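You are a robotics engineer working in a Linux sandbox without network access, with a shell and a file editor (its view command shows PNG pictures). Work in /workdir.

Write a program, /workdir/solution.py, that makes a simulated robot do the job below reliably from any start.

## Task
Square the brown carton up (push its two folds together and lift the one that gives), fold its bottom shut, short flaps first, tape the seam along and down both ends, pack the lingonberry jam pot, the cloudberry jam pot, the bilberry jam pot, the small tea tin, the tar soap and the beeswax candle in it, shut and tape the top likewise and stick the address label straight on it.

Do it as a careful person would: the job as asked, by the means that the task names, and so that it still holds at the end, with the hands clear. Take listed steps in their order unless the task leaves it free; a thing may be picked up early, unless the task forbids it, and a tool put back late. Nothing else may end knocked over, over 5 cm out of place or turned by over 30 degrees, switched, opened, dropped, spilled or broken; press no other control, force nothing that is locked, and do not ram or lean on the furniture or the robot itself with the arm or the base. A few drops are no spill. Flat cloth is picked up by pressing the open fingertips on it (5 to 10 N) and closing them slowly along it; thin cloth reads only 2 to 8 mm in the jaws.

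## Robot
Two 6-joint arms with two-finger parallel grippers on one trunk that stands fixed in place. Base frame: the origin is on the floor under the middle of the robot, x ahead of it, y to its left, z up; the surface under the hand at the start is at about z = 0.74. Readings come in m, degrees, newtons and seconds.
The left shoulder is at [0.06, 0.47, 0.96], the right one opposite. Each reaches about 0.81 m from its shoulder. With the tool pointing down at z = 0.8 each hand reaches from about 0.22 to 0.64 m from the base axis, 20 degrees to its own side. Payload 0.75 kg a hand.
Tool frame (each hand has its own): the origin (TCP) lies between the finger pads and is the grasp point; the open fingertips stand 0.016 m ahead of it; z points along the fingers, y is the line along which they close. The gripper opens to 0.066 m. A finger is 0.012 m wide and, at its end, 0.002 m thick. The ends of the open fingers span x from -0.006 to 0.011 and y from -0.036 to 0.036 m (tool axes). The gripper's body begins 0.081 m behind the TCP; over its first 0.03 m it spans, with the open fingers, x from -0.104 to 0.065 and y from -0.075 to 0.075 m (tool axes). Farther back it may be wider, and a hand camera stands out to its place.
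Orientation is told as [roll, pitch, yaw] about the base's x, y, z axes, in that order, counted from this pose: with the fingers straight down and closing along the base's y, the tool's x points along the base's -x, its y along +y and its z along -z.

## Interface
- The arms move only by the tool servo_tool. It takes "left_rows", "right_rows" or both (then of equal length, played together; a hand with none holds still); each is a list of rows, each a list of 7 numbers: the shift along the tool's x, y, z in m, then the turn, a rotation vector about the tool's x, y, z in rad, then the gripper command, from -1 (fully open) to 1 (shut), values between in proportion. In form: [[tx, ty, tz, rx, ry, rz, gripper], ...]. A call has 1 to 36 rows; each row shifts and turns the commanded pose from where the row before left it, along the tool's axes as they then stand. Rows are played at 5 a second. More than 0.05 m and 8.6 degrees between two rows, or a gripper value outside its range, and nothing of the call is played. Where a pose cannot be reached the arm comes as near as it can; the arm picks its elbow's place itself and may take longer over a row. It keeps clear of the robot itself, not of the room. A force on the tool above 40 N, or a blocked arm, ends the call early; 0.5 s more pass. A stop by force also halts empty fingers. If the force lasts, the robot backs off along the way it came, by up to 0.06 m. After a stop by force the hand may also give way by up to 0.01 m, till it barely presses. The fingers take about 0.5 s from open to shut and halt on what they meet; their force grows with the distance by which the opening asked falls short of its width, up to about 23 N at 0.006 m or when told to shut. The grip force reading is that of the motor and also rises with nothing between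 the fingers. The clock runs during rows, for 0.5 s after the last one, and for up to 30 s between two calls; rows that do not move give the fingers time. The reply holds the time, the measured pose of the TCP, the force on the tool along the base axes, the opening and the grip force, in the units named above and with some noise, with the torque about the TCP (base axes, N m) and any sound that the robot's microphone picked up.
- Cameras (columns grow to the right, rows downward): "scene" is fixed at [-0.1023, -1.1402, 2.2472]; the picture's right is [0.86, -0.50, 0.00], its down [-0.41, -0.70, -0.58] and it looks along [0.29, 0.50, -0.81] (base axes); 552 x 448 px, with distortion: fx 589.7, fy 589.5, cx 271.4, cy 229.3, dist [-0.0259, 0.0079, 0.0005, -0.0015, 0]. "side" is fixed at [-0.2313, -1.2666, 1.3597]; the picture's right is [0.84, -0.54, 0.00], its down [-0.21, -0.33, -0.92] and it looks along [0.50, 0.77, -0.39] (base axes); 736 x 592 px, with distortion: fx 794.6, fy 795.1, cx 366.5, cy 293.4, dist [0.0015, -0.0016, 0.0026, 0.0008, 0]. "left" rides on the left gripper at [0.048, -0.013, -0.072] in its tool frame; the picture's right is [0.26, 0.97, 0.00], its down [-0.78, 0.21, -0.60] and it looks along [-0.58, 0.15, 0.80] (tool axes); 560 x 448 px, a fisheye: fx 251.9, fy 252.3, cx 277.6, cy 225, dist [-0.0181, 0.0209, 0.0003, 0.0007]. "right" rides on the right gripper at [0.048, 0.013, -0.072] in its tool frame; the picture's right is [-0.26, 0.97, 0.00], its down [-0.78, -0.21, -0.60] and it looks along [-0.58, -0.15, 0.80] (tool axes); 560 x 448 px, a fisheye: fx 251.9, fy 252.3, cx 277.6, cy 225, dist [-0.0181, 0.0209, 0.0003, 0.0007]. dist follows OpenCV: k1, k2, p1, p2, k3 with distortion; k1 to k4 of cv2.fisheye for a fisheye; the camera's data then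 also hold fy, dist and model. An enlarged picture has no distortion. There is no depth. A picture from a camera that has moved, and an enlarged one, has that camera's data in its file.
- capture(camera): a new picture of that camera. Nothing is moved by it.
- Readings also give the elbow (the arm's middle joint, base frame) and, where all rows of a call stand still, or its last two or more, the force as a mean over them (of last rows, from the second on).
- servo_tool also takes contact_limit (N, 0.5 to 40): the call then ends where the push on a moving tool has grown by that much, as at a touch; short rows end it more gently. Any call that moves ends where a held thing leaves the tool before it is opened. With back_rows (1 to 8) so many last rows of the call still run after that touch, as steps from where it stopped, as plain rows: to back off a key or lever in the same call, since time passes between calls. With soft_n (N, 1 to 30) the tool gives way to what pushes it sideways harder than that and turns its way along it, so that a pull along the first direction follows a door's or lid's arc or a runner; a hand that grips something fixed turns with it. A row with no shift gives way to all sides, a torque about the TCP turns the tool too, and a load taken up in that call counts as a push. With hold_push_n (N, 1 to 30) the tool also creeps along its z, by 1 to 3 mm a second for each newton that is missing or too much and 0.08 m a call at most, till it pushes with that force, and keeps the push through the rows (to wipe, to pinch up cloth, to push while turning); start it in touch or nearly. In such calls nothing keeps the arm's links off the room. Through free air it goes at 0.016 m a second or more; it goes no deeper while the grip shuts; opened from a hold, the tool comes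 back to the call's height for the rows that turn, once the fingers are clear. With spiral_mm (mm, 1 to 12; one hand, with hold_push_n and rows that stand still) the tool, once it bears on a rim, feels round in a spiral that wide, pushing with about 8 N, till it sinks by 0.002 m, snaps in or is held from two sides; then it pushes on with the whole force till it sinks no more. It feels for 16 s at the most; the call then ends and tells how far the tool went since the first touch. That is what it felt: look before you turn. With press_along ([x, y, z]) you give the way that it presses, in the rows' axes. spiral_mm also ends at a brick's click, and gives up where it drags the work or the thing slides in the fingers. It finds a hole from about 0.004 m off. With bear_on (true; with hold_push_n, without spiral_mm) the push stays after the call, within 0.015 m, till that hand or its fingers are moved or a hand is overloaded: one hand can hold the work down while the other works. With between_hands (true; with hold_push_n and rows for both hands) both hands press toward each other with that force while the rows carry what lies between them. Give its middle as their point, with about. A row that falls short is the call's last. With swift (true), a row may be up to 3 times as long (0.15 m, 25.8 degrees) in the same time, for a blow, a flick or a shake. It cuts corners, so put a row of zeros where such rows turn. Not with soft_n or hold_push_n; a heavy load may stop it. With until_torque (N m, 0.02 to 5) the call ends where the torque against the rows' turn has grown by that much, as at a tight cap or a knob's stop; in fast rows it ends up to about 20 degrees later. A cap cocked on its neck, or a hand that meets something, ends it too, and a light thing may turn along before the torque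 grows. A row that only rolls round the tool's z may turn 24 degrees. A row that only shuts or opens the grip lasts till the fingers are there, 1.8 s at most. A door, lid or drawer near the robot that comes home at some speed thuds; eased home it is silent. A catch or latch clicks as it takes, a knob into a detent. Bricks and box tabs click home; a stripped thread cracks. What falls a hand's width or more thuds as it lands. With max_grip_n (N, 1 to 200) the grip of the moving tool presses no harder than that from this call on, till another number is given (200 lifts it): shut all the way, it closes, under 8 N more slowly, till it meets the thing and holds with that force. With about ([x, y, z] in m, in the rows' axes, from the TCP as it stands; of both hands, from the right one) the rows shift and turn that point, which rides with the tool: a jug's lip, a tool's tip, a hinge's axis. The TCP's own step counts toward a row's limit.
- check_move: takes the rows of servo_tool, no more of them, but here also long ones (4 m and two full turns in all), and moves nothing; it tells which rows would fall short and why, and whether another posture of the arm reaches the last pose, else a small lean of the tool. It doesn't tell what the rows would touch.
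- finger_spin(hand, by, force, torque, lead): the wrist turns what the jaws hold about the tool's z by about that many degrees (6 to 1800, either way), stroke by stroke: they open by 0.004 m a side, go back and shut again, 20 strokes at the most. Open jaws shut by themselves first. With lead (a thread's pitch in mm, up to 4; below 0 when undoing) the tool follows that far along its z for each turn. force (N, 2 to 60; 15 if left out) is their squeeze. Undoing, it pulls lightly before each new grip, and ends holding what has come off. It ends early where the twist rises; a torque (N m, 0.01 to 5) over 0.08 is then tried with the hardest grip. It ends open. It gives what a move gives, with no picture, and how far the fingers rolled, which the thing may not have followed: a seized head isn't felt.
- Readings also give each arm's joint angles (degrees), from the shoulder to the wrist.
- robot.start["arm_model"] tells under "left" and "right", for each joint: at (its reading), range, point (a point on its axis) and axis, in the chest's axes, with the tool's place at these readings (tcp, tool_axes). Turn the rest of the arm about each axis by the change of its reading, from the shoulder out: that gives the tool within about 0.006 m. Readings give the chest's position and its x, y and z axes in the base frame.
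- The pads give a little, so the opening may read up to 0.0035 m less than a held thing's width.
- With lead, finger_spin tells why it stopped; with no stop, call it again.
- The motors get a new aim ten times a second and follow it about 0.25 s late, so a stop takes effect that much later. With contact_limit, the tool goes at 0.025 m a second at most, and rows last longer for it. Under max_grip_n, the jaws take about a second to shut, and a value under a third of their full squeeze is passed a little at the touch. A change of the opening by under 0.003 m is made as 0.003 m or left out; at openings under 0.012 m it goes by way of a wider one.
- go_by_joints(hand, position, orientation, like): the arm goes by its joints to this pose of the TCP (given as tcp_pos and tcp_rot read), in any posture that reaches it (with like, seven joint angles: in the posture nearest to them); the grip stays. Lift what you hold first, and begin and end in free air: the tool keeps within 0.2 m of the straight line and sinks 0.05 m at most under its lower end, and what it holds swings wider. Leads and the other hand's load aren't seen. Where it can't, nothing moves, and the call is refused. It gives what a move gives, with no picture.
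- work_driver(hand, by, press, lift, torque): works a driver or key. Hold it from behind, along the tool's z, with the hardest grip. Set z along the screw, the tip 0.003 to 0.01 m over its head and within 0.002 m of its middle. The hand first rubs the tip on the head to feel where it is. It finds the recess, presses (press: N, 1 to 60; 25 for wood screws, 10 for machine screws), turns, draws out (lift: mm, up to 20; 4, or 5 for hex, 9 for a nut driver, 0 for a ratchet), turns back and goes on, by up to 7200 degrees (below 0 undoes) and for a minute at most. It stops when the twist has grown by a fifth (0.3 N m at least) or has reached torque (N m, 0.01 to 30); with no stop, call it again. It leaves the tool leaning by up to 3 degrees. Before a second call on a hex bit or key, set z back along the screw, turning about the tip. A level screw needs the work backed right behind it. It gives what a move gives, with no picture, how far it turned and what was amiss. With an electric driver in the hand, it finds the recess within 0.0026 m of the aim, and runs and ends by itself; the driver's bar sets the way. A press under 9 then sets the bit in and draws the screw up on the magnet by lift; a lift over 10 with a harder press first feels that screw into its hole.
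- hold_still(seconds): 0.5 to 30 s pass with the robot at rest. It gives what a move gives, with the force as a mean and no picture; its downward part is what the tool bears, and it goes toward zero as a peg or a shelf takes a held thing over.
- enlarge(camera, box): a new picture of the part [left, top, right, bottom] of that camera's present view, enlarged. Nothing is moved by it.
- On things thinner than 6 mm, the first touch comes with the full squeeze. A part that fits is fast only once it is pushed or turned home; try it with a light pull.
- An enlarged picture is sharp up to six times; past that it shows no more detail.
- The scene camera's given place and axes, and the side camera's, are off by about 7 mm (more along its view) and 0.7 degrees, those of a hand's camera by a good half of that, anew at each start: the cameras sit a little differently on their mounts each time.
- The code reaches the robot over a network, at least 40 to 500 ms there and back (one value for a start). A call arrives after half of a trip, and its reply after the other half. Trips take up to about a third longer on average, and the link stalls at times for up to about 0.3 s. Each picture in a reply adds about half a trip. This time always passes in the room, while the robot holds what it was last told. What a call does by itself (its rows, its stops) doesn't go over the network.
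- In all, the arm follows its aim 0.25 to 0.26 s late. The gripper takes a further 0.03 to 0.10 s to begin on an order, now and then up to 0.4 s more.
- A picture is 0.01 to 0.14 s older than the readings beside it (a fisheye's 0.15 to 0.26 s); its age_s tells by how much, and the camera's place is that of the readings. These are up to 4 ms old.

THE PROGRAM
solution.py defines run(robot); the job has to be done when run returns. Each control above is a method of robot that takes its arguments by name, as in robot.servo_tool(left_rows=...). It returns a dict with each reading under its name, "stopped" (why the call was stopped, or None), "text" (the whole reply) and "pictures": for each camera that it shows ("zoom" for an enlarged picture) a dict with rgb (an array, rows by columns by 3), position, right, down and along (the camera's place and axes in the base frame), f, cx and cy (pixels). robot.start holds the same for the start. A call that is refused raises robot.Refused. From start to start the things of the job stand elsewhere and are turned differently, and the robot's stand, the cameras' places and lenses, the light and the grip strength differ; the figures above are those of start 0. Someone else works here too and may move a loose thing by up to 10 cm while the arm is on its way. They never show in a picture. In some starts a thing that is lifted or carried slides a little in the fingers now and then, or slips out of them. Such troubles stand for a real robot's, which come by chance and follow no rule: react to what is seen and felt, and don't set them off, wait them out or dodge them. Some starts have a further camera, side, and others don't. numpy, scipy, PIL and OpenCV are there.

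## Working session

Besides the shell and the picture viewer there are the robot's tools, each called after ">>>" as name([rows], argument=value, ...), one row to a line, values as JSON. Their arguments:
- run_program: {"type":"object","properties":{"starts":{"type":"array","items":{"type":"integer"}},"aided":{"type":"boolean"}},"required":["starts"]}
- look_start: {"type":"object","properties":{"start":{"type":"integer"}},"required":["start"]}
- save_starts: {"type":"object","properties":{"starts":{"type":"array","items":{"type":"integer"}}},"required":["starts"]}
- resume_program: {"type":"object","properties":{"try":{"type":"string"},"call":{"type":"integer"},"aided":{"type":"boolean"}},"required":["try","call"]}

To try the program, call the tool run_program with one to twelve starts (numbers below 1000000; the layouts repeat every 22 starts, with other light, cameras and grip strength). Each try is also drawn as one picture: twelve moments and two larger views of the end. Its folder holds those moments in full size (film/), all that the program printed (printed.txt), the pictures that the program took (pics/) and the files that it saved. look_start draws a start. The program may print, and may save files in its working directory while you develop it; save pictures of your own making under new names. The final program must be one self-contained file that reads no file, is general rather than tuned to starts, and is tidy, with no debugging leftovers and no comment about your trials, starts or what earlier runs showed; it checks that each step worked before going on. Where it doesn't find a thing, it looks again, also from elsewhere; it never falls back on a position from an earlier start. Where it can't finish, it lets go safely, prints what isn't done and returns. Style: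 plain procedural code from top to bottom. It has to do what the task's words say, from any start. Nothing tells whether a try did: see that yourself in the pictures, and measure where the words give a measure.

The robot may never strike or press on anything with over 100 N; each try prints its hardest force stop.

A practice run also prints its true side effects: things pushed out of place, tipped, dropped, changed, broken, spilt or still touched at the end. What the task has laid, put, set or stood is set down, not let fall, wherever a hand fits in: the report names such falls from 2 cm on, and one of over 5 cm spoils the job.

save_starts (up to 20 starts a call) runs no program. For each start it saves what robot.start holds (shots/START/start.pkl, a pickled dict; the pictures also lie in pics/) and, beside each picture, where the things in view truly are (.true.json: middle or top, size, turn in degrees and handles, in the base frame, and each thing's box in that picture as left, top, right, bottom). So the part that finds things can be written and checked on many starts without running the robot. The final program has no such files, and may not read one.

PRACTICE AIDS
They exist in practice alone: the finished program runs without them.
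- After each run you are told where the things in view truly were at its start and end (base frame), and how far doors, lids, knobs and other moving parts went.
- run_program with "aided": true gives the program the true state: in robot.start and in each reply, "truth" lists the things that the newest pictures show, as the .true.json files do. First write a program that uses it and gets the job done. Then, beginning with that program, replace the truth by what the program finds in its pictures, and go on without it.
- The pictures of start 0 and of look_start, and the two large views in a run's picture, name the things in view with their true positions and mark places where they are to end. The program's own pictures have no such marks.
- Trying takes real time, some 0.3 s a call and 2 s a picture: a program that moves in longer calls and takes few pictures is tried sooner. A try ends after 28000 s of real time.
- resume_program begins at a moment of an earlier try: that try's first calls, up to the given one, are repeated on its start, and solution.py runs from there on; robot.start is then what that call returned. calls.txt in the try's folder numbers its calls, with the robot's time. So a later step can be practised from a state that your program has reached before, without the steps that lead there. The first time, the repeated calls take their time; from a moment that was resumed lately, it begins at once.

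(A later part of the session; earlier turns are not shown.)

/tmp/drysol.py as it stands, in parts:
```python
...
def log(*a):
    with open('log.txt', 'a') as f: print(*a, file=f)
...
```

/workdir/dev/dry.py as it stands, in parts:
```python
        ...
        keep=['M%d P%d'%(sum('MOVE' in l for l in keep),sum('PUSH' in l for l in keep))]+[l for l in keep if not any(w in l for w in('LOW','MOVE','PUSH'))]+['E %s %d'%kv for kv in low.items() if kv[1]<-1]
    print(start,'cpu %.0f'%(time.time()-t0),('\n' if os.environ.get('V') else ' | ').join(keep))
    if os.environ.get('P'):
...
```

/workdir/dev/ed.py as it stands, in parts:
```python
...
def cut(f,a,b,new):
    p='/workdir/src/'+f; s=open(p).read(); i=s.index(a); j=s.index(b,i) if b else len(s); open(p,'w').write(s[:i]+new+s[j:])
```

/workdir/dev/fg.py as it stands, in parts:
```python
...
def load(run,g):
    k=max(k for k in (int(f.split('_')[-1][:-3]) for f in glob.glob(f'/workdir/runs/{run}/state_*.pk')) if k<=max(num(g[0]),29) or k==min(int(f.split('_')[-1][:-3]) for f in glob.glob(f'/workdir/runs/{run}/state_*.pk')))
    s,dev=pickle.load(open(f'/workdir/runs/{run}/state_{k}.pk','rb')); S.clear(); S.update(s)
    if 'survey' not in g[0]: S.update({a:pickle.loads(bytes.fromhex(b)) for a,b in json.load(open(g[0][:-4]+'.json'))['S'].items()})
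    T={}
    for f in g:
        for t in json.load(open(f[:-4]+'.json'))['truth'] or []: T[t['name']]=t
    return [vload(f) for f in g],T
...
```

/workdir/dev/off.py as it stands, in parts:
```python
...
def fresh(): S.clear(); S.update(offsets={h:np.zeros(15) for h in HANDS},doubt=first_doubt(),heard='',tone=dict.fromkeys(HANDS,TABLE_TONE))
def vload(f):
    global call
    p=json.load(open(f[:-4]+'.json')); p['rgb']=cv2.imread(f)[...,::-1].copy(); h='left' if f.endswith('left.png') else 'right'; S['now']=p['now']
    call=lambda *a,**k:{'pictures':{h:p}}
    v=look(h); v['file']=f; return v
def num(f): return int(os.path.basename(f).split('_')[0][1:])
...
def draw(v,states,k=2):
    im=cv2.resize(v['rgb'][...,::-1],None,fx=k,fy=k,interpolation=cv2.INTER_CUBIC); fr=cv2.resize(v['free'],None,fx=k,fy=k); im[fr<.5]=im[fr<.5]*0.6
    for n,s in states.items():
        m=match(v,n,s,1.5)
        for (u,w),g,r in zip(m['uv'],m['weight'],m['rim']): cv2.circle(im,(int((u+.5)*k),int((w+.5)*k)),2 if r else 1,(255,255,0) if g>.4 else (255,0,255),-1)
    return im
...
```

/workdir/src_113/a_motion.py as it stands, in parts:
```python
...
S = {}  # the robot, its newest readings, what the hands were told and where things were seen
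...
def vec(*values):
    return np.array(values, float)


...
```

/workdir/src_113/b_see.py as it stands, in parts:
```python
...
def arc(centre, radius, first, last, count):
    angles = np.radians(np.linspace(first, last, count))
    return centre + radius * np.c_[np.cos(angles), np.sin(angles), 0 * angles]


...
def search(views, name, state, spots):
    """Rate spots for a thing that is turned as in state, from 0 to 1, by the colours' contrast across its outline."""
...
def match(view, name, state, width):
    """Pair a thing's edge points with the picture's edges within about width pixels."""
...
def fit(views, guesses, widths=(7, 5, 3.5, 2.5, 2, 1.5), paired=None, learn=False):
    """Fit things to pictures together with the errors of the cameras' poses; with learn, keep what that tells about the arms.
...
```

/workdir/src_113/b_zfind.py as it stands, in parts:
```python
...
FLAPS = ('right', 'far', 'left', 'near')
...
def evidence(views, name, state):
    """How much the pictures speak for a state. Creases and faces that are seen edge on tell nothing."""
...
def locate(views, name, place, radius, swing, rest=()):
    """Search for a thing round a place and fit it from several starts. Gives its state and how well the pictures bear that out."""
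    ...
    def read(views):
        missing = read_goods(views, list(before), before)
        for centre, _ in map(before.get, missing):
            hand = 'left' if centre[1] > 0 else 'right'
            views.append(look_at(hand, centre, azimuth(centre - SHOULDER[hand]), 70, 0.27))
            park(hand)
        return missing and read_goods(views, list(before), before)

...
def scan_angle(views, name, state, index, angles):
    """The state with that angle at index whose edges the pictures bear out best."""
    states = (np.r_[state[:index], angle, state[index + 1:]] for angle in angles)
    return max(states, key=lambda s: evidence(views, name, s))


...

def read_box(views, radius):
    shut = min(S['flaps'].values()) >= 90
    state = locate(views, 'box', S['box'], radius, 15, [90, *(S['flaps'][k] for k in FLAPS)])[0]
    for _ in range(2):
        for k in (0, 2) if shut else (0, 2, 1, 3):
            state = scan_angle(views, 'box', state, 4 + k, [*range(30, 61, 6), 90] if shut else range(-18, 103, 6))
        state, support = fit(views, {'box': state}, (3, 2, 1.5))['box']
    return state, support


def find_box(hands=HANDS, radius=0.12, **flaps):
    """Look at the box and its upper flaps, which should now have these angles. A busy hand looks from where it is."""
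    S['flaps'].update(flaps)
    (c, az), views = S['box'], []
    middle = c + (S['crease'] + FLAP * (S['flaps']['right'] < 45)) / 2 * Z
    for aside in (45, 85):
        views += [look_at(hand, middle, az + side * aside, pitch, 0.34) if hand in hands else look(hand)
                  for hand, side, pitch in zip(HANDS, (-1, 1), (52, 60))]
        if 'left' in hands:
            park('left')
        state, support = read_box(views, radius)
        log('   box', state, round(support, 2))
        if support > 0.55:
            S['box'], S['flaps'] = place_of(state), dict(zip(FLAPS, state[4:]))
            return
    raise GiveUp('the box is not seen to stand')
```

View /tmp/m.png

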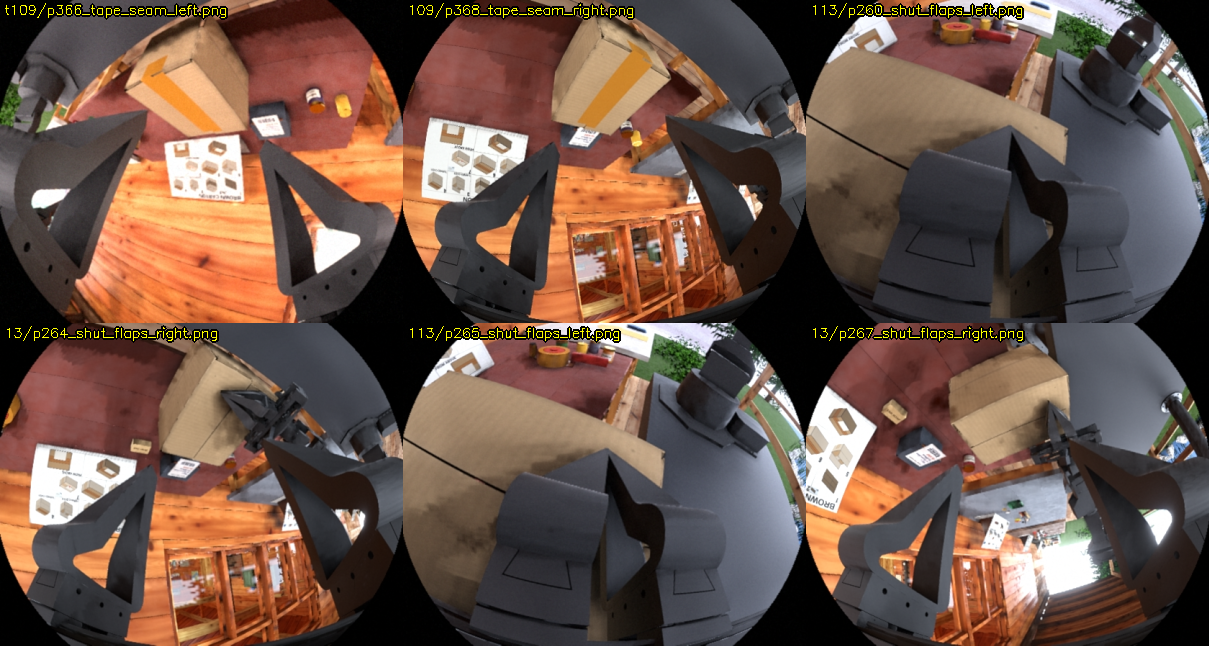

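```bash
cd /workdir && sed -n '108,$p' src/b_see.py; sed -n '/^def locate/,/^def /p;/^def evidence/,/^def /p;/^def look_at/,/^def /p' src/b_zfind.py; sed -n 1,16p src/b_zfind.py
```

```text
# ---------------------------------------------------------------- shapes
# A thing's state is its x, y and azimuth, and for the carton also the angles of its walls and flaps.

def arc(centre, radius, first, last, count):
    angles = np.radians(np.linspace(first, last, count))
    return centre + radius * np.c_[np.cos(angles), np.sin(angles), 0 * angles]


def cuboid_faces(centre, az, length, width, height):
    e, f = axes_of(az)
    foot = centre + np.outer((1, -1, -1, 1), length * e) + np.outer((1, 1, -1, -1), width * f)
    return [foot + height * Z] + [np.array([foot[k], foot[k - 1], foot[k - 1] + height * Z, foot[k] + height * Z]) for k in range(4)]


def can_faces(centre, radius, height, eye):
    """An upright cylinder's top and the part of its side that faces the eye."""
    way = (eye - centre)[:2]
    half = math.degrees(math.acos(min(0.98, radius / np.linalg.norm(way))))
    front = arc(centre, radius, azimuth(way) - half, azimuth(way) + half, 9)
    return [arc(centre + height * Z, radius, 0, 342, 20), np.r_[front, front[::-1] + height * Z]]


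def carton_faces(middle, e, f, wall_angle, flaps):
    """The walls and flaps of a tube along e x f. Flaps are counted round from the long wall at -f, upper end first."""
    w, long = np.cross(e, f), (LONG + 0.0015) * e
    short = (SHORT + 0.0015) * (math.cos(math.radians(wall_angle)) * e + math.sin(math.radians(wall_angle)) * f)
    corners, faces = [middle - short - long, middle - short + long, middle + short + long, middle + short - long], []
    for k in range(4):
        a, b, hinge = corners[k], corners[(k + 1) % 4], (0.048, 0.044)[k % 2] * w
        along = unit(b - a)
        faces.append(np.array([a - hinge, b - hinge, b + hinge, a + hinge]))
        for end, angle in ((1, math.radians(flaps[k])), (-1, math.radians(flaps[k + 4]))):
            out = FLAP * (math.cos(angle) * end * w + math.sin(angle) * np.cross(w, along))
            p, q = (a + 0.004 * along + end * hinge, b - 0.004 * along + end * hinge)[::end]
            faces.append(np.array([p, q, q + out, p + out]))
    return faces


def shape(name, state, eye):
    """A thing's faces, each with its colour."""
    c, az = vec(state[0], state[1], TABLE), state[2]
    e, f = axes_of(az)
    if name == 'flat':
        return [('carton', cuboid_faces(c + along * e, az, length, width, height)[0])
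                for along, length, width, height in ((-0.03, 0.075, 0.1235, 0.0075), (0.1506, 0.105, 0.1258, 0.0113))]
    if name == 'carton':
        return [('carton', face) for face in carton_faces(c + 0.003 * Z + SHORT * sloping(e, state[3]), e, Z, state[3], [0] * 8)]
    if name == 'box':
        flaps = [*state[4:8]] + [0 if S['crease'] == HIGH else 90] * 4
        return [('carton', face) for face in carton_faces(c + (S['crease'] - 0.048) * Z, e, f, state[3], flaps)]
    if name == 'gun':
        roll = c + 0.036 * e + 0.008 * f + 0.005 * Z
        reds = [arc(roll + 0.047 * Z, 0.036, 0, 342, 20), *cuboid_faces(c - 0.088 * e - 0.018 * f + 0.013 * Z, az, 0.063, 0.01, 0.027)]
        return [('orange', face) for face in can_faces(roll, 0.0555, 0.047, eye)] + [('red', face) for face in reds]
    if name in ('label', 'stuck'):
        return [('white', cuboid_faces(c, az, LABEL_END + 0.0018, 0.0395, LABEL_HEIGHT if name == 'label' else LOW)[0])]
    if name == 'sheet':
        return [('white', c + 0.003 * Z + np.outer((1, -1, -1, 1), 0.21 * f) + np.outer((0, 0, 1, 1), 0.297 * sloping(e, 60)))]
    if name == SOAP:
        return [('card', face) for face in cuboid_faces(c, az, 0.033, 0.022, 0.026)]
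    if name == 'lying ' + SOAP:  # on its long edge
        return [('card', face) for face in cuboid_faces(c, az, 0.033, 0.013, 0.044)]
    height, width, colour = GOODS[name.removeprefix('lying ')]
    colour = 'yellow' if colour == 'yellow' else 'can'
    if name in CANS:
        return [(colour, face) for face in can_faces(c + 0.002 * Z, width / 2, height - 0.0035, eye)]
    middle, T = c + width / 2 * Z, np.c_[Z, f, e if (eye - c) @ e > 0 else -e]
    return [(colour, middle + face @ T.T) for face in can_faces(-height / 2 * Z, width / 2, height, (eye - middle) @ T)]


def hidden(points, faces, eye):
    """Which points lie behind one of the four-cornered faces."""
    rays, behind = points - eye, np.zeros(len(points), bool)
    for corner, second, _, last in (face for face in faces if len(face) == 4):
        sides = np.array([second - corner, last - corner])
        normal, lengths = np.cross(*sides), np.linalg.norm(sides, axis=1)
        share = (corner - eye) @ normal / (rays @ normal + 1e-12)
        within = np.abs((eye + share[:, None] * rays - corner) @ sides.T / lengths - lengths / 2) < lengths / 2 + 0.002
        behind |= within.all(axis=1) & (share > 0) & ((1 - share) * np.linalg.norm(rays, axis=1) > 0.006)
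    return behind


def edge_points(view, name, state):
    """Points on a thing's edges that no face of its own hides, each with the way out of its face in the picture."""
    colours, faces = zip(*shape(name, state, view['eye']))
    corners, sizes = np.concatenate(faces), [len(face) for face in faces]
    following = np.concatenate([start + np.roll(np.arange(n), -1) for start, n in zip(np.cumsum([0] + sizes), sizes)])
    counts = np.ceil(np.linalg.norm(corners[following] - corners, axis=1) / 0.009 + 1e-6).astype(int)
    first = np.repeat(np.arange(len(corners)), counts)
    share = ((np.concatenate([np.arange(n) for n in counts]) + 0.5) / counts[first])[:, None]
    way, face = corners[following[first]] - corners[first], np.repeat(np.arange(len(faces)), sizes)[first]
    points = corners[first] + share * way
    uv = project(view, points)
    normal = (project(view, points + 0.01 * way) - uv)[:, ::-1] * (1, -1)
    covered, breadth = np.zeros(view['free'].shape, np.float32), np.zeros(len(faces))
    for k in range(len(faces)):
        outline = uv[face == k].astype(np.float32)
        breadth[k] = 2 * cv2.contourArea(outline, oriented=True) / (cv2.arcLength(outline, True) + 1e-9)
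        cv2.fillPoly(covered, [outline.round().astype(np.int32)], 1)
    normal *= np.sign(breadth)[face, None]
    normal /= np.linalg.norm(normal, axis=1)[:, None] + 1e-12
    edges = dict(first=first, second=following[first], share=share, point=points, uv=uv, normal=normal,
                 colour=np.array(colours)[face], breadth=np.abs(breadth)[face], rim=pixels(covered, uv + 3 * normal) < 0.5,
                 loose=(name in ('carton', 'box')) & (face % 3 > 0) & (first % 4 > 0))
    seen = ~hidden(points, faces, view['eye'])
    return {key: values[seen] for key, values in edges.items()}


def colour_at(view, colours, uv):
    values = np.zeros(uv.shape[:-1])
    for colour in set(colours):
        values[colours == colour] = pixels(view[colour], uv[colours == colour])
    return values


def pixel_gradient(view, points, normal):
    """How far points move along their normals in the picture as they are shifted along x, y and z."""
    return ((project(view, points + 1e-4 * np.eye(3)[:, None]) - project(view, points)) * normal).sum(axis=2).T * 1e4


def search(views, name, state, spots):
    """Rate spots for a thing that is turned as in state, from 0 to 1, by the colours' contrast across its outline."""
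    if len(spots) > 4000:
        return np.concatenate([search(views, name, state, part) for part in np.array_split(spots, 2)])
    total, count = np.zeros(len(spots)), np.zeros(len(spots))
    for view in views:
        place_camera(view, S['offsets'][view['hand']])
        edges = edge_points(view, name, state)
        rim = np.flatnonzero(edges['rim'])
        rim = rim[::len(rim) // 40 + 1]
        out = pixel_gradient(view, edges['point'][rim], edges['normal'][rim])
        out *= (0.011 if name in ('flat', 'carton', 'box', 'sheet') else 0.005) / np.linalg.norm(out, axis=1)[:, None]
        eye, centre, places = (p[..., 0] + 1j * p[..., 1] for p in (view['eye'], state, spots))
        swing = np.exp(1j * np.angle((eye - places) / (eye - centre)) * (name in CANS))
        probes = (edges['point'][rim] + np.array([-out, 1.4 * out]))[..., None, :]
        flat = (probes[..., 0] + 1j * probes[..., 1] - centre) * swing + places
        inside, outside = project(view, np.stack([flat.real, flat.imag, probes[..., 2] + 0 * flat.real], axis=-1))
        seen = pixels(view['free'], inside) * pixels(view['free'], outside) / max(len(rim), 1)
        total += (seen * (colour_at(view, edges['colour'][rim], inside) - colour_at(view, edges['colour'][rim], outside))).sum(axis=0)
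        count += seen.sum(axis=0)
    return total / np.maximum(count, 0.8 + 0.1 * count)


def best_state(views, name, spots, azimuths, rest=()):
    """The best rating among spots and azimuths, and its state. A second round takes the outline as it looks there."""
    for _ in range(2):
        ratings = np.array([search(views, name, vec(*np.median(spots, axis=0)[:2], az, *rest), spots) for az in azimuths])
        row, column = np.unravel_index(ratings.argmax(), ratings.shape)
        state, spots = vec(*spots[column, :2], azimuths[row], *rest), spots[column] + grid(*2 * [np.arange(-0.015, 0.016, 0.005)], [0])
    return ratings.max(), state


def match(view, name, state, width):
    """Pair a thing's edge points with the picture's edges within about width pixels."""
    edges = edge_points(view, name, state)
    seen = pixels(view['free'], edges['uv']) > 0.9
    edges = {key: values[seen] for key, values in edges.items()}
    steps = np.arange(-2.5 * width - 2.5, 2.5 * width + 2.6, 0.5)
    line = edges['uv'][:, None] + steps[:, None] * edges['normal'][:, None]
    tint, colour = pixels(view['tint'], line), colour_at(view, edges['colour'], line)
    change = np.linalg.norm((tint[:, 5:-3] - tint[:, 3:-5]) * (1.5, 1.5, 0.7), axis=2)
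    peak = change[:, 1:-1] * (change[:, 1:-1] >= change[:, 2:]) * (change[:, 1:-1] > change[:, :-2])
    pull = peak ** 2 / (peak ** 2 + 0.1 ** 2) * (0.25 + 0.75 * colour[:, :-10]) * (1 - 0.55 * edges['rim'][:, None] * colour[:, 10:])
    pull *= np.exp(-0.5 * (steps[5:-5] / width) ** 2) * pixels(view['free'], line[:, 5:-5])
    offset = pull @ steps[5:-5] / (pull.sum(axis=1) + 1e-9)
    return dict(edges, view=view, name=name, target=edges['uv'] + offset[:, None] * edges['normal'],
                weight=pull.sum(axis=1) / (pull.sum(axis=1) + 0.25))


def linearise(m, state):
    """How far a match's points miss their targets, and how that changes with the state and with the camera's pose."""
    view, points = m['view'], []
    for change in np.r_[np.zeros((1, len(state))), 1e-5 * np.eye(len(state))]:
        corners = np.concatenate([face for _, face in shape(m['name'], state + change, view['eye'])])
        points.append(corners[m['first']] * (1 - m['share']) + corners[m['second']] * m['share'])
    g = pixel_gradient(view, points[0], m['normal'])
    miss = ((m['target'] - project(view, points[0])) * m['normal']).sum(axis=1)
    return miss, ((np.array(points[1:]) - points[0]) * g).sum(axis=2).T * 1e5, -np.c_[g, np.cross(points[0] - view['eye'], g)]


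def fit(views, guesses, widths=(7, 5, 3.5, 2.5, 2, 1.5), paired=None, learn=False):
    """Fit things to pictures together with the errors of the cameras' poses; with learn, keep what that tells about the arms.

    Gives each thing's state and the share of its outline that the pictures bear out."""
    spreads = [vec(0.03, 0.03, 15, 5, 12, 12, 12, 12)[:len(state)] for state in guesses.values()]
    start = np.concatenate([*S['offsets'].values(), np.zeros(6 * len(views)), *guesses.values()])
    sureness = block_diag(np.linalg.inv(S['doubt']), np.diag(np.concatenate([PICTURE_SPREAD] * len(views) + spreads) ** -2))
    ends = np.cumsum([15, 15] + [6] * len(views) + [len(state) for state in guesses.values()])
    slots = dict(zip([*HANDS, *map(id, views), *guesses], np.split(np.arange(len(start)), ends)))
    x = start.copy()
    for width in [*([None] * 4 if paired else []), *widths]:
        for view in views:
            place_camera(view, x[slots[view['hand']]], x[slots[id(view)]])
        matches = [match(view, name, x[slots[name]], width) for view in views for name in guesses] if width else paired
        H, b = sureness.copy(), sureness @ (start - x)
        for m in matches:
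            miss, by_state, by_camera = linearise(m, x[slots[m['name']]])
            J = np.c_[by_state, by_camera, by_camera @ m['view']['effects']]
            used = np.r_[slots[m['name']], slots[id(m['view'])], slots[m['view']['hand']]]
            weight = m['weight'] / (9 + 0.2 * np.mean(miss ** 2) if len(miss) and not width else 9)
            H[np.ix_(used, used)] += J.T @ (J * weight[:, None])
            b[used] += J.T @ (weight * miss)
        x = x + np.linalg.solve(H, b)
    if learn:
        S['offsets'] = {hand: x[slots[hand]] for hand in HANDS}
        S['doubt'] = np.linalg.inv(H)[:30, :30] + 0.005 * first_doubt()
    rims = {name: np.concatenate([m['weight'][m['rim']] for m in matches if m['name'] == name]) for name in guesses}
    return {name: (x[slots[name]], rims[name].sum() / (0.75 * len(rims[name]) + 3)) for name in guesses}
def evidence(views, name, state):
    """How much the pictures speak for a state. Creases and faces that are seen edge on tell nothing."""
    total = 0
    for view in views:
        m = match(view, name, state, 2)
        total += (m['weight'] - 0.42) @ (np.clip(m['breadth'] / 10 - 0.4, 0, 1) * (m['rim'] | m['loose']))
        total += shading(view, name, state) / 150 if name in ('carton', 'box') else 0
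    return total


def locate(views, name, place, radius, swing, rest=()):
def locate(views, name, place, radius, swing, rest=()):
    """Search for a thing round a place and fit it from several starts. Gives its state and how well the pictures bear that out."""
    step = min(0.01, radius / 6)
    rating, state = best_state(views, name, around(place[0], radius, step), place[1] + np.arange(-swing, swing + 1, 5), rest)
    starts = [best_state(views, name, around(state, 3 * step, step), [state[2] + turned], rest)[1] for turned in (-12, -6, 6, 12) if swing]
    fits = [(*found, evidence(views, name, found[0])) for found in (fit(views, {name: start})[name] for start in [state, *starts])]
    state, support, _ = max(fits, key=lambda f: f[2])
    return fit(views, {name: state}, (2, 1.5))[name][0], min(support, 2 * rating)


def spot_lying(views, name, centre, upright):
def look_at(hand, target, az, pitch, distance):
    """A picture from about that way: from the nearest one that the arm takes with ease."""
    turns = [pointing(az + aside, pitch + steeper) for aside in (0, -15, 15, -30, 30) for steeper in (0, 10, -8)]
    turns += [pointing(azimuth(target - SHOULDER[hand]), flatter) for flatter in (70, 60, 50, 40)]
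    travel(hand, max(((target - distance * R[:, 2], R, OPEN) for R in turns), key=lambda pose: min(best_posture(hand, [pose])[0], 3)))
    return look(hand)


def find_near(hand, name, place, middle, views):
# ---------------------------------------------------------------- finding things

SURVEY = {  # x, y, azimuth and pitch of the hands for a first look round
    'left': ((0.34, 0.28, 0, 90), (0.42, 0.18, 0, 72), (0.3, 0.04, 0, 90), (0.44, 0.2, -90, 55), (0.4, 0.0, -70, 60)),
    'right': ((0.34, -0.8, 0, 90), (0.42, -0.62, 0, 72), (0.34, -0.5, 0, 90), (0.42, -0.45, -90, 65), (0.45, -0.38, 0, 55),
              (0.42, -0.27, 0, 72), (0.3, -0.17, 0, 90), (0.42, -0.25, 80, 55))}
LANDMARKS = {  # a height on the thing, its colour there and the azimuths to try
    'flat': (0.005, 'card', range(-150, 30, 5)), 'gun': (0.05, 'orange', range(-180, 180, 6)),
    'label': (0.075, 'white', range(-90, 90, 6)), 'sheet': (0.005, 'white', range(-20, 21, 4)),
    'tar soap': (0.026, 'card', range(-90, 90, 12)), 'beeswax candle': (0.05, 'yellow', [0])}
TABLE_SIZE = vec(0.7, 1.3)
FLAPS = ('right', 'far', 'left', 'near')
ALL_OPEN, ALL_SHUT = dict.fromkeys(FLAPS, 0), dict.fromkeys(FLAPS, 90)


def grid(*axes):
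```

```bash
cd /workdir && ls dev/*.py | tr '\n' ' '; cat > /tmp/t.py <<'EOF'
import glob,re,numpy as np,collections
D=collections.defaultdict(list)
for f in sorted(glob.glob('/workdir/runs/10[0-2]_start*/log.txt')+glob.glob('/workdir/runs/114_start*/log.txt')):
    L=open(f).read().split('\n'); last=''; sup=None; st=''
    for l in L:
        if l.startswith('===='): st=l.split()[1]
        m=re.match(r'\[\d+\] t\d+ (?:T )?(\w+):',l)
        if m and m.group(1) not in ('look_at','park','travel','let_up','lift_off','press_down'): last=m.group(1)
        if l.startswith('   box ['): sup=float(l.split()[-1])
        m=re.search(r'ERR find_box ([-+]\d+),([-+]\d+),([-+.\d]+)',l)
        if m: D[st,last].append((np.hypot(int(m.group(1)),int(m.group(2))),sup,f.split('/')[3].replace('_start',':')))
for k,v in D.items():
    e=np.array([x[0] for x in v]); s=np.array([x[1] for x in v])
    print(k,len(v),'err med %.0f p90 %.0f'%(np.median(e),np.percentile(e,90)),'sup med %.2f min %.2f'%(np.median(s),s.min()),[(x[2],round(x[0]),x[1]) for x in v if x[0]>9])
EOF
python3 /tmp/t.py
```

```text
dev/aid.py dev/boxcases.py dev/build.py dev/cal.py dev/cal2.py dev/cal3.py dev/cal4.py dev/carve.py dev/cases.py dev/col.py dev/coll.py dev/dims.py dev/dims2.py dev/dry.py dev/dry_old.py dev/dryx.py dev/e.py dev/e_close.py dev/e_flip.py dev/e_hold.py dev/e_overfold.py dev/e_short.py dev/e_stand.py dev/e_tip2.py dev/ed.py dev/exp.py dev/exp_calib.py dev/fg.py dev/final_098.py dev/flaps.py dev/geo.py dev/gunfit.py dev/lib.py dev/mk.py dev/mont.py dev/off.py dev/ov.py dev/pop.py dev/rl.py dev/sb.py dev/scan.py dev/see0.py dev/src.py dev/st.py dev/sv.py dev/t1.py dev/t10.py dev/t11.py dev/t12.py dev/t13.py dev/t14.py dev/t15.py dev/t16.py dev/t17.py dev/t18.py dev/t19.py dev/t2.py dev/t20.py dev/t21.py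 dev/t22.py dev/t23.py dev/t24.py dev/t25.py dev/t3.py dev/t4.py dev/t5.py dev/t6.py dev/t7.py dev/t8.py dev/t9.py dev/tab.py dev/tab2.py dev/tb.py dev/tv.py dev/x.py dev/x_truth.py ('stand_up', 'lift_tube') 39 err med 3 p90 5 sup med 0.90 min 0.82 []
('shut_flaps', 'crease_short_flap') 78 err med 2 p90 4 sup med 0.91 min 0.79 []
('shut_flaps', 'begin_left_flap') 41 err med 2 p90 4 sup med 0.88 min 0.70 []
('shut_flaps', 'crease_left_flap') 39 err med 3 p90 7 sup med 0.88 min 0.62 [('114:109', 15, 0.62), ('114:110', 17, 0.63), ('114:113', 19, 0.63)]
('shut_flaps', 'fold_long_flaps') 39 err med 3 p90 5 sup med 0.80 min 0.48 []
('tape_seam', 'put_gun_back') 68 err med 2 p90 5 sup med 0.91 min 0.55 [('114:104', 13, 0.76), ('114:109', 27, 0.55), ('114:110', 9, 0.78)]
('turn_over', 'roll_box') 36 err med 6 p90 10 sup med 0.90 min 0.62 [('100:81', 9, 0.83), ('101:89', 10, 0.82), ('101:90', 9, 0.81), ('101:91', 19, 0.66), ('114:104', 36, 0.62), ('114:111', 10, 0.84)]
('pack', 'slide_box') 37 err med 4 p90 7 sup med 0.94 min 0.90 [('114:111', 9, 0.93)]
('pack', 'pack_good') 208 err med 2 p90 4 sup med 0.96 min 0.89 []
('shut_top', 'splay_flaps') 34 err med 7 p90 9 sup med 0.91 min 0.79 [('100:70', 10, 0.85), ('102:103', 9, 0.94), ('114:108', 9, 0.85), ('114:111', 12, 0.88)]
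('shut_top', 'slide_box') 34 err med 4 p90 6 sup med 0.94 min 0.79 [('101:90', 9, 0.85)]
('shut_top', 'crease_short_flap') 67 err med 2 p90 4 sup med 0.96 min 0.17 [('102:101', 85, 0.17)]
('shut_top', 'begin_left_flap') 33 err med 2 p90 4 sup med 0.91 min 0.80 []
('shut_top', 'crease_left_flap') 33 err med 3 p90 4 sup med 0.94 min 0.76 [('101:94', 11, 0.76)]
('shut_top', 'fold_long_flaps') 33 err med 3 p90 5 sup med 0.78 min 0.58 [('114:104', 15, 0.58), ('114:106', 16, 0.7)]
('stick_label', 'push_box') 16 err med 3 p90 5 sup med 0.94 min 0.83 []
('shut_flaps', 'shut_flaps') 2 err med 2 p90 2 sup med 0.90 min 0.88 []
('shut_flaps', 'slide_box') 2 err med 1 p90 1 sup med 0.90 min 0.89 []
```

```bash
cd /workdir && cat dev/boxcases.py | cut -c1-250; sed -n '/^def shading/,/^def evidence/p' src/b_zfind.py; cat dev/src.py; grep "ERR find_box" runs/114_start104/log.txt runs/114_start106/log.txt runs/114_start110/log.txt | sed 's/runs.114_start//; s/.log.txt:  ERR find_box//; s/ at .*//' | awk '{split($2,a,","); if (a[1]^2+a[2]^2>64) print}'
```

```text
# cases of find_box from old logs: (state, height, files, true centre, az, flaps)
import re,glob,os
def box_cases(run):
    L=open(f'/workdir/runs/{run}/log.txt').read().split('\n'); F={int(os.path.basename(f).split('_')[0][1:]):f for f in glob.glob(f'/workdir/runs/{run}/p*.png')}
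    out=[]; n=0; low=False
    for i,l in enumerate(L):
        m=re.match(r'\s+@(\d+)',l)
        if m: n=int(m[1])
        if l.startswith('====  flip'): flipping=0
        m=re.match(r'\s+box (\w+) \[(.*)\] (\S+)',l)
        if m:
            st=m[1]; c=[float(x) for x in m[2].split()]; fl=eval(L[i+1].split('flaps')[1])
            k=2 if st in('open','taped','left','held') else 1
            fs=[F[j] for j in range(n-8,n) if j in F and F[j].endswith(('left.png','right.png'))][-k:]
            if '_flip_' in fs[-1] and st=='open': low=True
            out.append(dict(run=run,state=st,low=low,files=fs,c=c,az=float(m[3]),flaps=fl,n=n))
    return out
def shading(view, name, state):
    """How well the carton's faces cover the picture's card: their outsides are lit, the walls' insides dark."""
    faces, painted = [face for _, face in shape(name, state, view['eye'])], np.zeros(view['free'].shape, np.uint8)
    for k in np.argsort([-np.linalg.norm(face.mean(axis=0) - view['eye']) for face in faces]):
        corners, share = faces[k], np.linspace(0, 0.8, 5)[:, None, None]
        outline = project(view, corners + share * (np.roll(corners, -1, axis=0) - corners)).transpose(1, 0, 2).reshape(-1, 2)
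        outside = np.cross(corners[1] - corners[0], corners[3] - corners[0]) @ (view['eye'] - corners[0]) > 0
        cv2.fillPoly(painted, [outline.round().astype(np.int32)], 1 if outside else 2 if k % 3 == 1 else 3)
    card, dark = view['carton'] / 255, view['dark'] / 255
    likes = (2 * card - 1, 2 * np.maximum(card, dark) - 1, dark)
    return sum((like * view['free'])[painted == k + 1].sum() for k, like in enumerate(likes))


def evidence(views, name, state):
import glob,sys,numpy as np
exec('\n'.join(open(f).read() for f in sorted(glob.glob('/workdir/src/*.py'))))
np.set_printoptions(precision=3,suppress=True,linewidth=160)
def easy(h,ways): return round(max(ease_along(h,q,ways) for q in postures(h,*ways[0][:2])[1]))
104 -12,+6,-1.2 tilt 90 f84/90 n80/90 l88/90 r53/90
104 -36,+5,+0.4 tilt 90 f-33/-0 n32/0 l-0/-0 r4/0
104 -15,-1,-0.4 tilt 90 f89/? n88/90 l89/89 r86/90
106 -15,-5,-0.6 tilt 90 f92/? n87/90 l91/89 r85/90
110 -13,-11,+0.2 tilt 90 f81/88 n68/84 l48/43 r8/-1
110 -9,+1,-1.4 tilt 90 f84/90 n80/90 l91/90 r88/90
```

```bash
cd /workdir && cat > dev/bc.py <<'EOF'
# find_box cases from shadow runs
exec(open('/workdir/dev/off.py').read())
import re
def bcases(run):
    d='/workdir/runs/'+run; L=open(d+'/log.txt').read().split('\n'); F={num(f):f for f in glob.glob(d+'/p[0-9]*t.png') if f.endswith(('_left.png','_right.png'))}
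    out=[]; last=st=''; n=0; n0=0; k=0
    for l in L:
        if l.startswith('===='): st=l.split()[1]
        m=re.match(r'\[(\d+)\] t\d+ (?:T )?(\w+):',l)
        if m:
            n=int(m[1])
            if m[2] not in ('look_at','park','travel','let_up','lift_off','press_down'): last=m[2]
            if m[2]=='look_at': nl=n
        if l.startswith('   box ['): k+=1
        m=re.search(r'ERR find_box ([-+]\d+),([-+]\d+),([-+.\d]+).* f\S+/(\S+) n\S+/(\S+) l\S+/(\S+) r\S+/(\S+) at \[(.*)\] (\S+)',l)
        if m:
            fs=[F[j] for j in sorted(F) if j<=nl+1][-2*k:]; at=np.array(m[8].split(),float)
            out.append(dict(run=run,site=st[:8]+':'+last,files=fs,true=at-vec(int(m[1]),int(m[2]))/1000,az=float(m[9])-float(m[3]),err=np.hypot(int(m[1]),int(m[2])),
                flaps=[None if m[j]=='?' else float(m[j]) for j in (7,4,6,5)]))
        if 'ERR find_box' in l: k=0
    return out
def bload(c,n=2):
    fresh(); d='/workdir/runs/'+c['run']; S['tone']=pickle.load(open(sorted(glob.glob(d+'/state_*.pk'))[0],'rb'))[0]['tone']
    S.update({k:pickle.loads(bytes.fromhex(v)) for k,v in json.load(open(c['files'][0][:-4]+'.json'))['S'].items()})
    return [vload(f) for f in c['files'][:n]]
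def radius_of(c): return 0.04 if c['site'].split(':')[1] in('begin_left_flap','crease_left_flap','fold_long_flaps') else 0.12
EOF
cat > /tmp/t.py <<'EOF'
exec(open('/workdir/dev/bc.py').read())
ims=[]
for run,site in (('114_start113','shut_fla:crease_left_flap'),('114_start109','tape_sea:put_gun_back'),('114_start104','turn_ove:roll_box')):
    c=[c for c in bcases(run) if c['site']==site][0]; V=bload(c); s,sup=read_box(V,radius_of(c)); print(run,[num(f) for f in c['files']],S['box'],S['flaps'],'\n ->',s,round(sup,2),'true',c['true'],c['flaps'],'ev',evidence(V,'box',s))
    ims+=[draw(v,{'box':s},1) for v in V]
    t=fit(V,{'box':vec(*c['true'],c['az'],88,*[90 if a is None else a for a in c['flaps']])},(3,2,1.5))['box']; print('  from truth',t[0],round(t[1],2),evidence(V,'box',t[0]))
cv2.imwrite('/tmp/m.png',np.vstack([np.hstack([i[:300] for i in ims[k:k+2]]) for k in (0,2,4)]))
EOF
python3 /tmp/t.py
```

```text
114_start113 [244, 246] (array([ 0.311, -0.113,  0.74 ]), 3.116901485315375) {'right': np.float64(2.3465828607621013), 'far': np.float64(91.64378374851279), 'left': 45, 'near': np.float64(57.46861783848673)} 
 -> [ 0.294 -0.127  0.811 80.302  7.018 86.527 54.842 73.639] 0.63 true [ 0.31  -0.117] [-2.0, 88.0, 45.0, 84.0] ev 141.43870367286559
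  from truth [ 0.311 -0.117  1.183 87.587  1.6   95.149 46.308 75.234] 0.82 179.3235879958425
114_start109 [366, 368] (array([ 0.316, -0.115,  0.74 ]), -0.3070941502694049) {'right': 90, 'far': 90, 'left': 90, 'near': 90} 
 -> [ 0.295 -0.118 -0.988 88.405 54.216 83.913 63.444 84.803] 0.55 true [ 0.322 -0.121] [90.0, 90.0, 90.0, 90.0] ev 219.0193146541485
  from truth [ 0.322 -0.119  0.379 88.341 90.102 90.    89.402 84.873] 0.87 281.23973430151625
114_start104 [405, 407] (array([ 0.349, -0.169,  0.74 ]), np.float64(-8.0)) {'right': 0, 'far': 0, 'left': 0, 'near': 0} 
 -> [  0.286  -0.15   -7.629  92.759   4.492 -33.068  -0.317  31.845] 0.62 true [ 0.322 -0.155] [0.0, -0.0, -0.0, 0.0] ev 335.7320455827438
  from truth [ 0.317 -0.155 -7.892 90.658  3.396  1.975  0.234  3.218] 0.8 375.64565812096987
```

View /tmp/m.png

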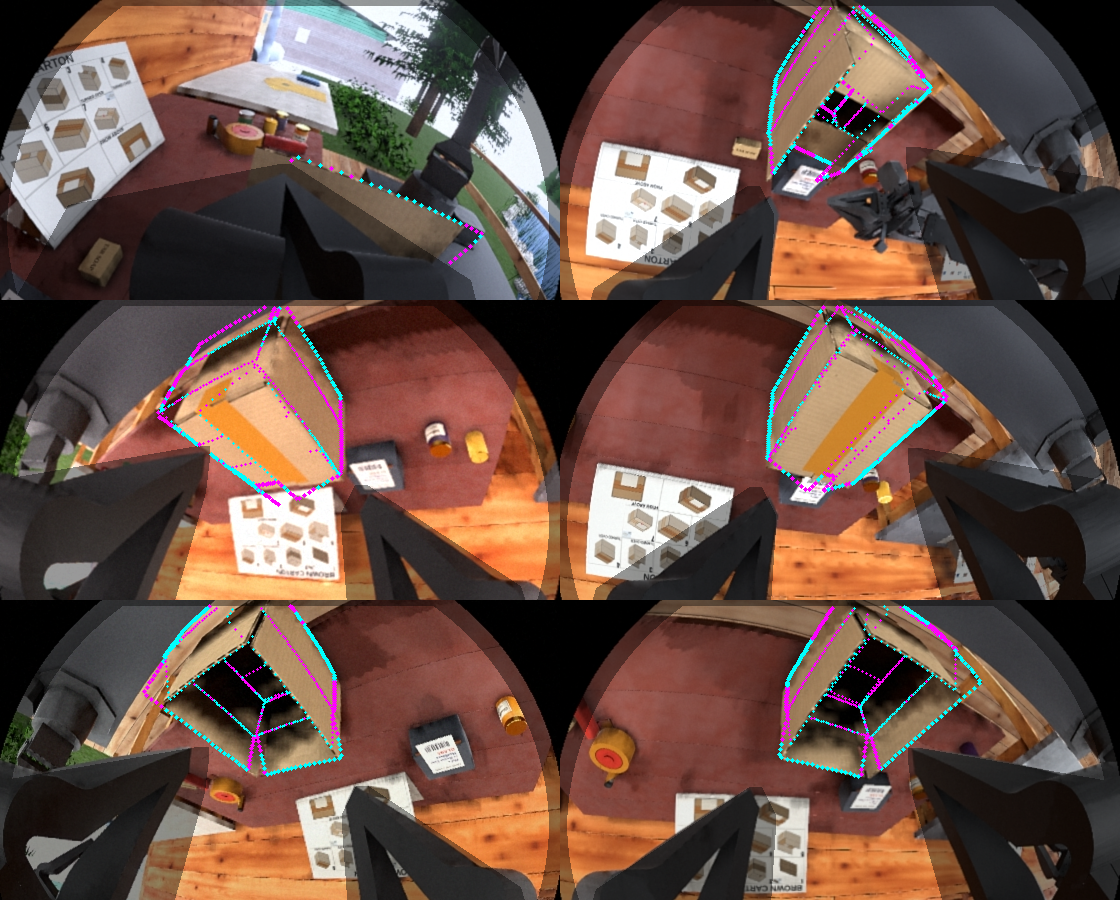

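```bash
cd /workdir && cat > /tmp/e.py <<'EOF'
exec(open('/workdir/dev/ed.py').read())
cut('b_zfind.py', "def read_box", "def find_box", '''def read_flaps(views, state):
    shut = min(S['flaps'].values()) >= 90
    for _ in range(2):
        for k in (0, 2) if shut else (0, 2, 1, 3):
            state = scan_angle(views, 'box', state, 4 + k, [*range(30, 61, 6), 90] if shut else range(-18, 103, 6))
        state, support = fit(views, {'box': state}, (3, 2, 1.5))['box']
    return state, support


def read_box(views, radius):
    """The table's wooden rim can pass for card, so a weak fit is tried again from places round it and from the last place."""
    (c, az), angles = S['box'], [90, *(S['flaps'][k] for k in FLAPS)]
    found = [read_flaps(views, locate(views, 'box', S['box'], radius, 15, angles)[0])]
    if found[0][1] < 0.85:
        x, y, turned = found[0][0][:3]
        starts = [vec(*c[:2], az, *angles)] + [vec(*p[:2], turned, *angles) for p in arc(vec(x, y, 0), 0.022, 0, 315, 8)]
        fits = [fit(views, {'box': start})['box'][0] for start in starts]
        found.append(read_flaps(views, max(fits, key=lambda state: evidence(views, 'box', state))))
    return max(found, key=lambda f: evidence(views, 'box', f[0]))


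''')
EOF
python3 /tmp/e.py; cat > dev/tbc.py <<'EOF'
exec(open('/workdir/dev/bc.py').read())
part=int(sys.argv[1]); C=[]
for d in sorted(glob.glob('/workdir/runs/10[0-2]_start*')+glob.glob('/workdir/runs/114_start*')):
    C+=[c for c in bcases(os.path.basename(d)) if c['err']>7.5 or ('114' in c['run'] and c['site'].endswith(('fold_long_flaps','put_gun_back')))]
for c in C[part::2]:
    V=bload(c); t=time.process_time(); s,sup=read_box(V,radius_of(c))
    fe=[abs(a-b) for a,b in zip(s[4:],c['flaps']) if b is not None]
    print(c['run'].replace('_start',':'),c['site'],'old %.0f new %.0f'%(c['err'],1000*np.linalg.norm(s[:2]-c['true'])),'sup %.2f'%sup,'flaps',np.round(fe).astype(int),'cpu %.0f'%(time.process_time()-t),flush=True)
EOF
export OMP_NUM_THREADS=1 OPENBLAS_NUM_THREADS=1; python3 dev/tbc.py 0 > /tmp/b0 & python3 dev/tbc.py 1 > /tmp/b1; wait; cat /tmp/b0 /tmp/b1 | wc -l; cat /tmp/b0 /tmp/b1 | awk '$4>9||$6>9||$8<0.7' | sort
```

```text
63
100:70 shut_top:splay_flaps old 10 new 10 sup 0.85 flaps [2 0 1 7] cpu 3
101:89 turn_ove:roll_box old 10 new 9 sup 0.85 flaps [3 1 1 8] cpu 7
101:91 turn_ove:roll_box old 19 new 5 sup 0.87 flaps [3 1 0 6] cpu 7
101:94 shut_top:crease_left_flap old 11 new 2 sup 0.85 flaps [ 3  5 64  9] cpu 6
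102:101 shut_top:crease_short_flap old 85 new 180 sup 0.24 flaps [42 59  2] cpu 6
114:104 shut_fla:fold_long_flaps old 1 new 18 sup 0.62 flaps [ 7  5  2 17] cpu 3
114:104 shut_top:fold_long_flaps old 15 new 15 sup 0.58 flaps [4 0 2] cpu 3
114:104 tape_sea:put_gun_back old 13 new 4 sup 0.86 flaps [37  7  2  7] cpu 3
114:104 turn_ove:roll_box old 36 new 12 sup 0.71 flaps [ 4  3  0 10] cpu 7
114:106 shut_fla:fold_long_flaps old 4 new 16 sup 0.56 flaps [6 0 1 1] cpu 2
114:106 shut_top:fold_long_flaps old 16 new 6 sup 0.80 flaps [1 1 3] cpu 3
114:108 shut_fla:fold_long_flaps old 4 new 4 sup 0.68 flaps [4 9 2 5] cpu 2
114:109 shut_fla:crease_left_flap old 15 new 0 sup 0.84 flaps [3 6 3 8] cpu 5
114:109 tape_sea:put_gun_back old 27 new 3 sup 0.84 flaps [1 3 1 7] cpu 2
114:110 shut_fla:crease_left_flap old 17 new 2 sup 0.85 flaps [ 4  4  2 12] cpu 5
114:111 shut_top:splay_flaps old 12 new 12 sup 0.88 flaps [2 2 2 7] cpu 3
114:111 turn_ove:roll_box old 10 new 8 sup 0.88 flaps [2 1 1 6] cpu 6
114:112 shut_fla:fold_long_flaps old 3 new 4 sup 0.55 flaps [2 2 2 8] cpu 2
114:113 shut_fla:crease_left_flap old 19 new 1 sup 0.81 flaps [ 4  8  2 10] cpu 6
114:113 shut_fla:fold_long_flaps old 7 new 1 sup 0.55 flaps [1 0 0 8] cpu 2
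```

```bash
cd /workdir && wc -l src/*.py && grep -n "def " src/b_zfind.py && ls runs | tail -15
```

```text
   324 src/a_motion.py
   315 src/b_see.py
   350 src/b_zfind.py
   415 src/c_goods.py
   497 src/d_carton.py
   266 src/e_tape.py
    89 src/f_flip.py
   156 src/g_label.py
    41 src/z_run.py
  2453 total
16:def grid(*axes):
20:def around(centre, radius, step):
24:def place_of(state):
28:def spot(views, name, spots):
37:def take_bearings(views):
54:def find_table(views):
68:def table_spots(margin):
72:def side_colours(views, place):
86:def lid_share(views, place):
96:def spot_cans(views, names, spots, before):
111:def right_way_round(views, state):
113:    def brightness(s):
124:def shading(view, name, state):
137:def evidence(views, name, state):
147:def locate(views, name, place, radius, swing, rest=()):
157:def spot_lying(views, name, centre, upright):
172:def read_goods(views, names, before):
192:def read_survey(views):
210:def look_round(read):
226:def survey():
231:def find_goods():
234:    def read(views):
245:def find_good(hand, name):
258:def look_at(hand, target, az, pitch, distance):
266:def find_near(hand, name, place, middle, views):
278:def find_carton():
283:def still_there(hand, name):
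292:def scan_angle(views, name, state, index, angles):
298:def find_tube():
314:def read_flaps(views, state):
323:def read_box(views, radius):
335:def find_box(hands=HANDS, radius=0.12, **flaps):
109_start101
110_start101
111_start101
112_start101
113_start101
114_start104
114_start105
114_start106
114_start107
114_start108
114_start109
114_start110
114_start111
114_start112
114_start113
```

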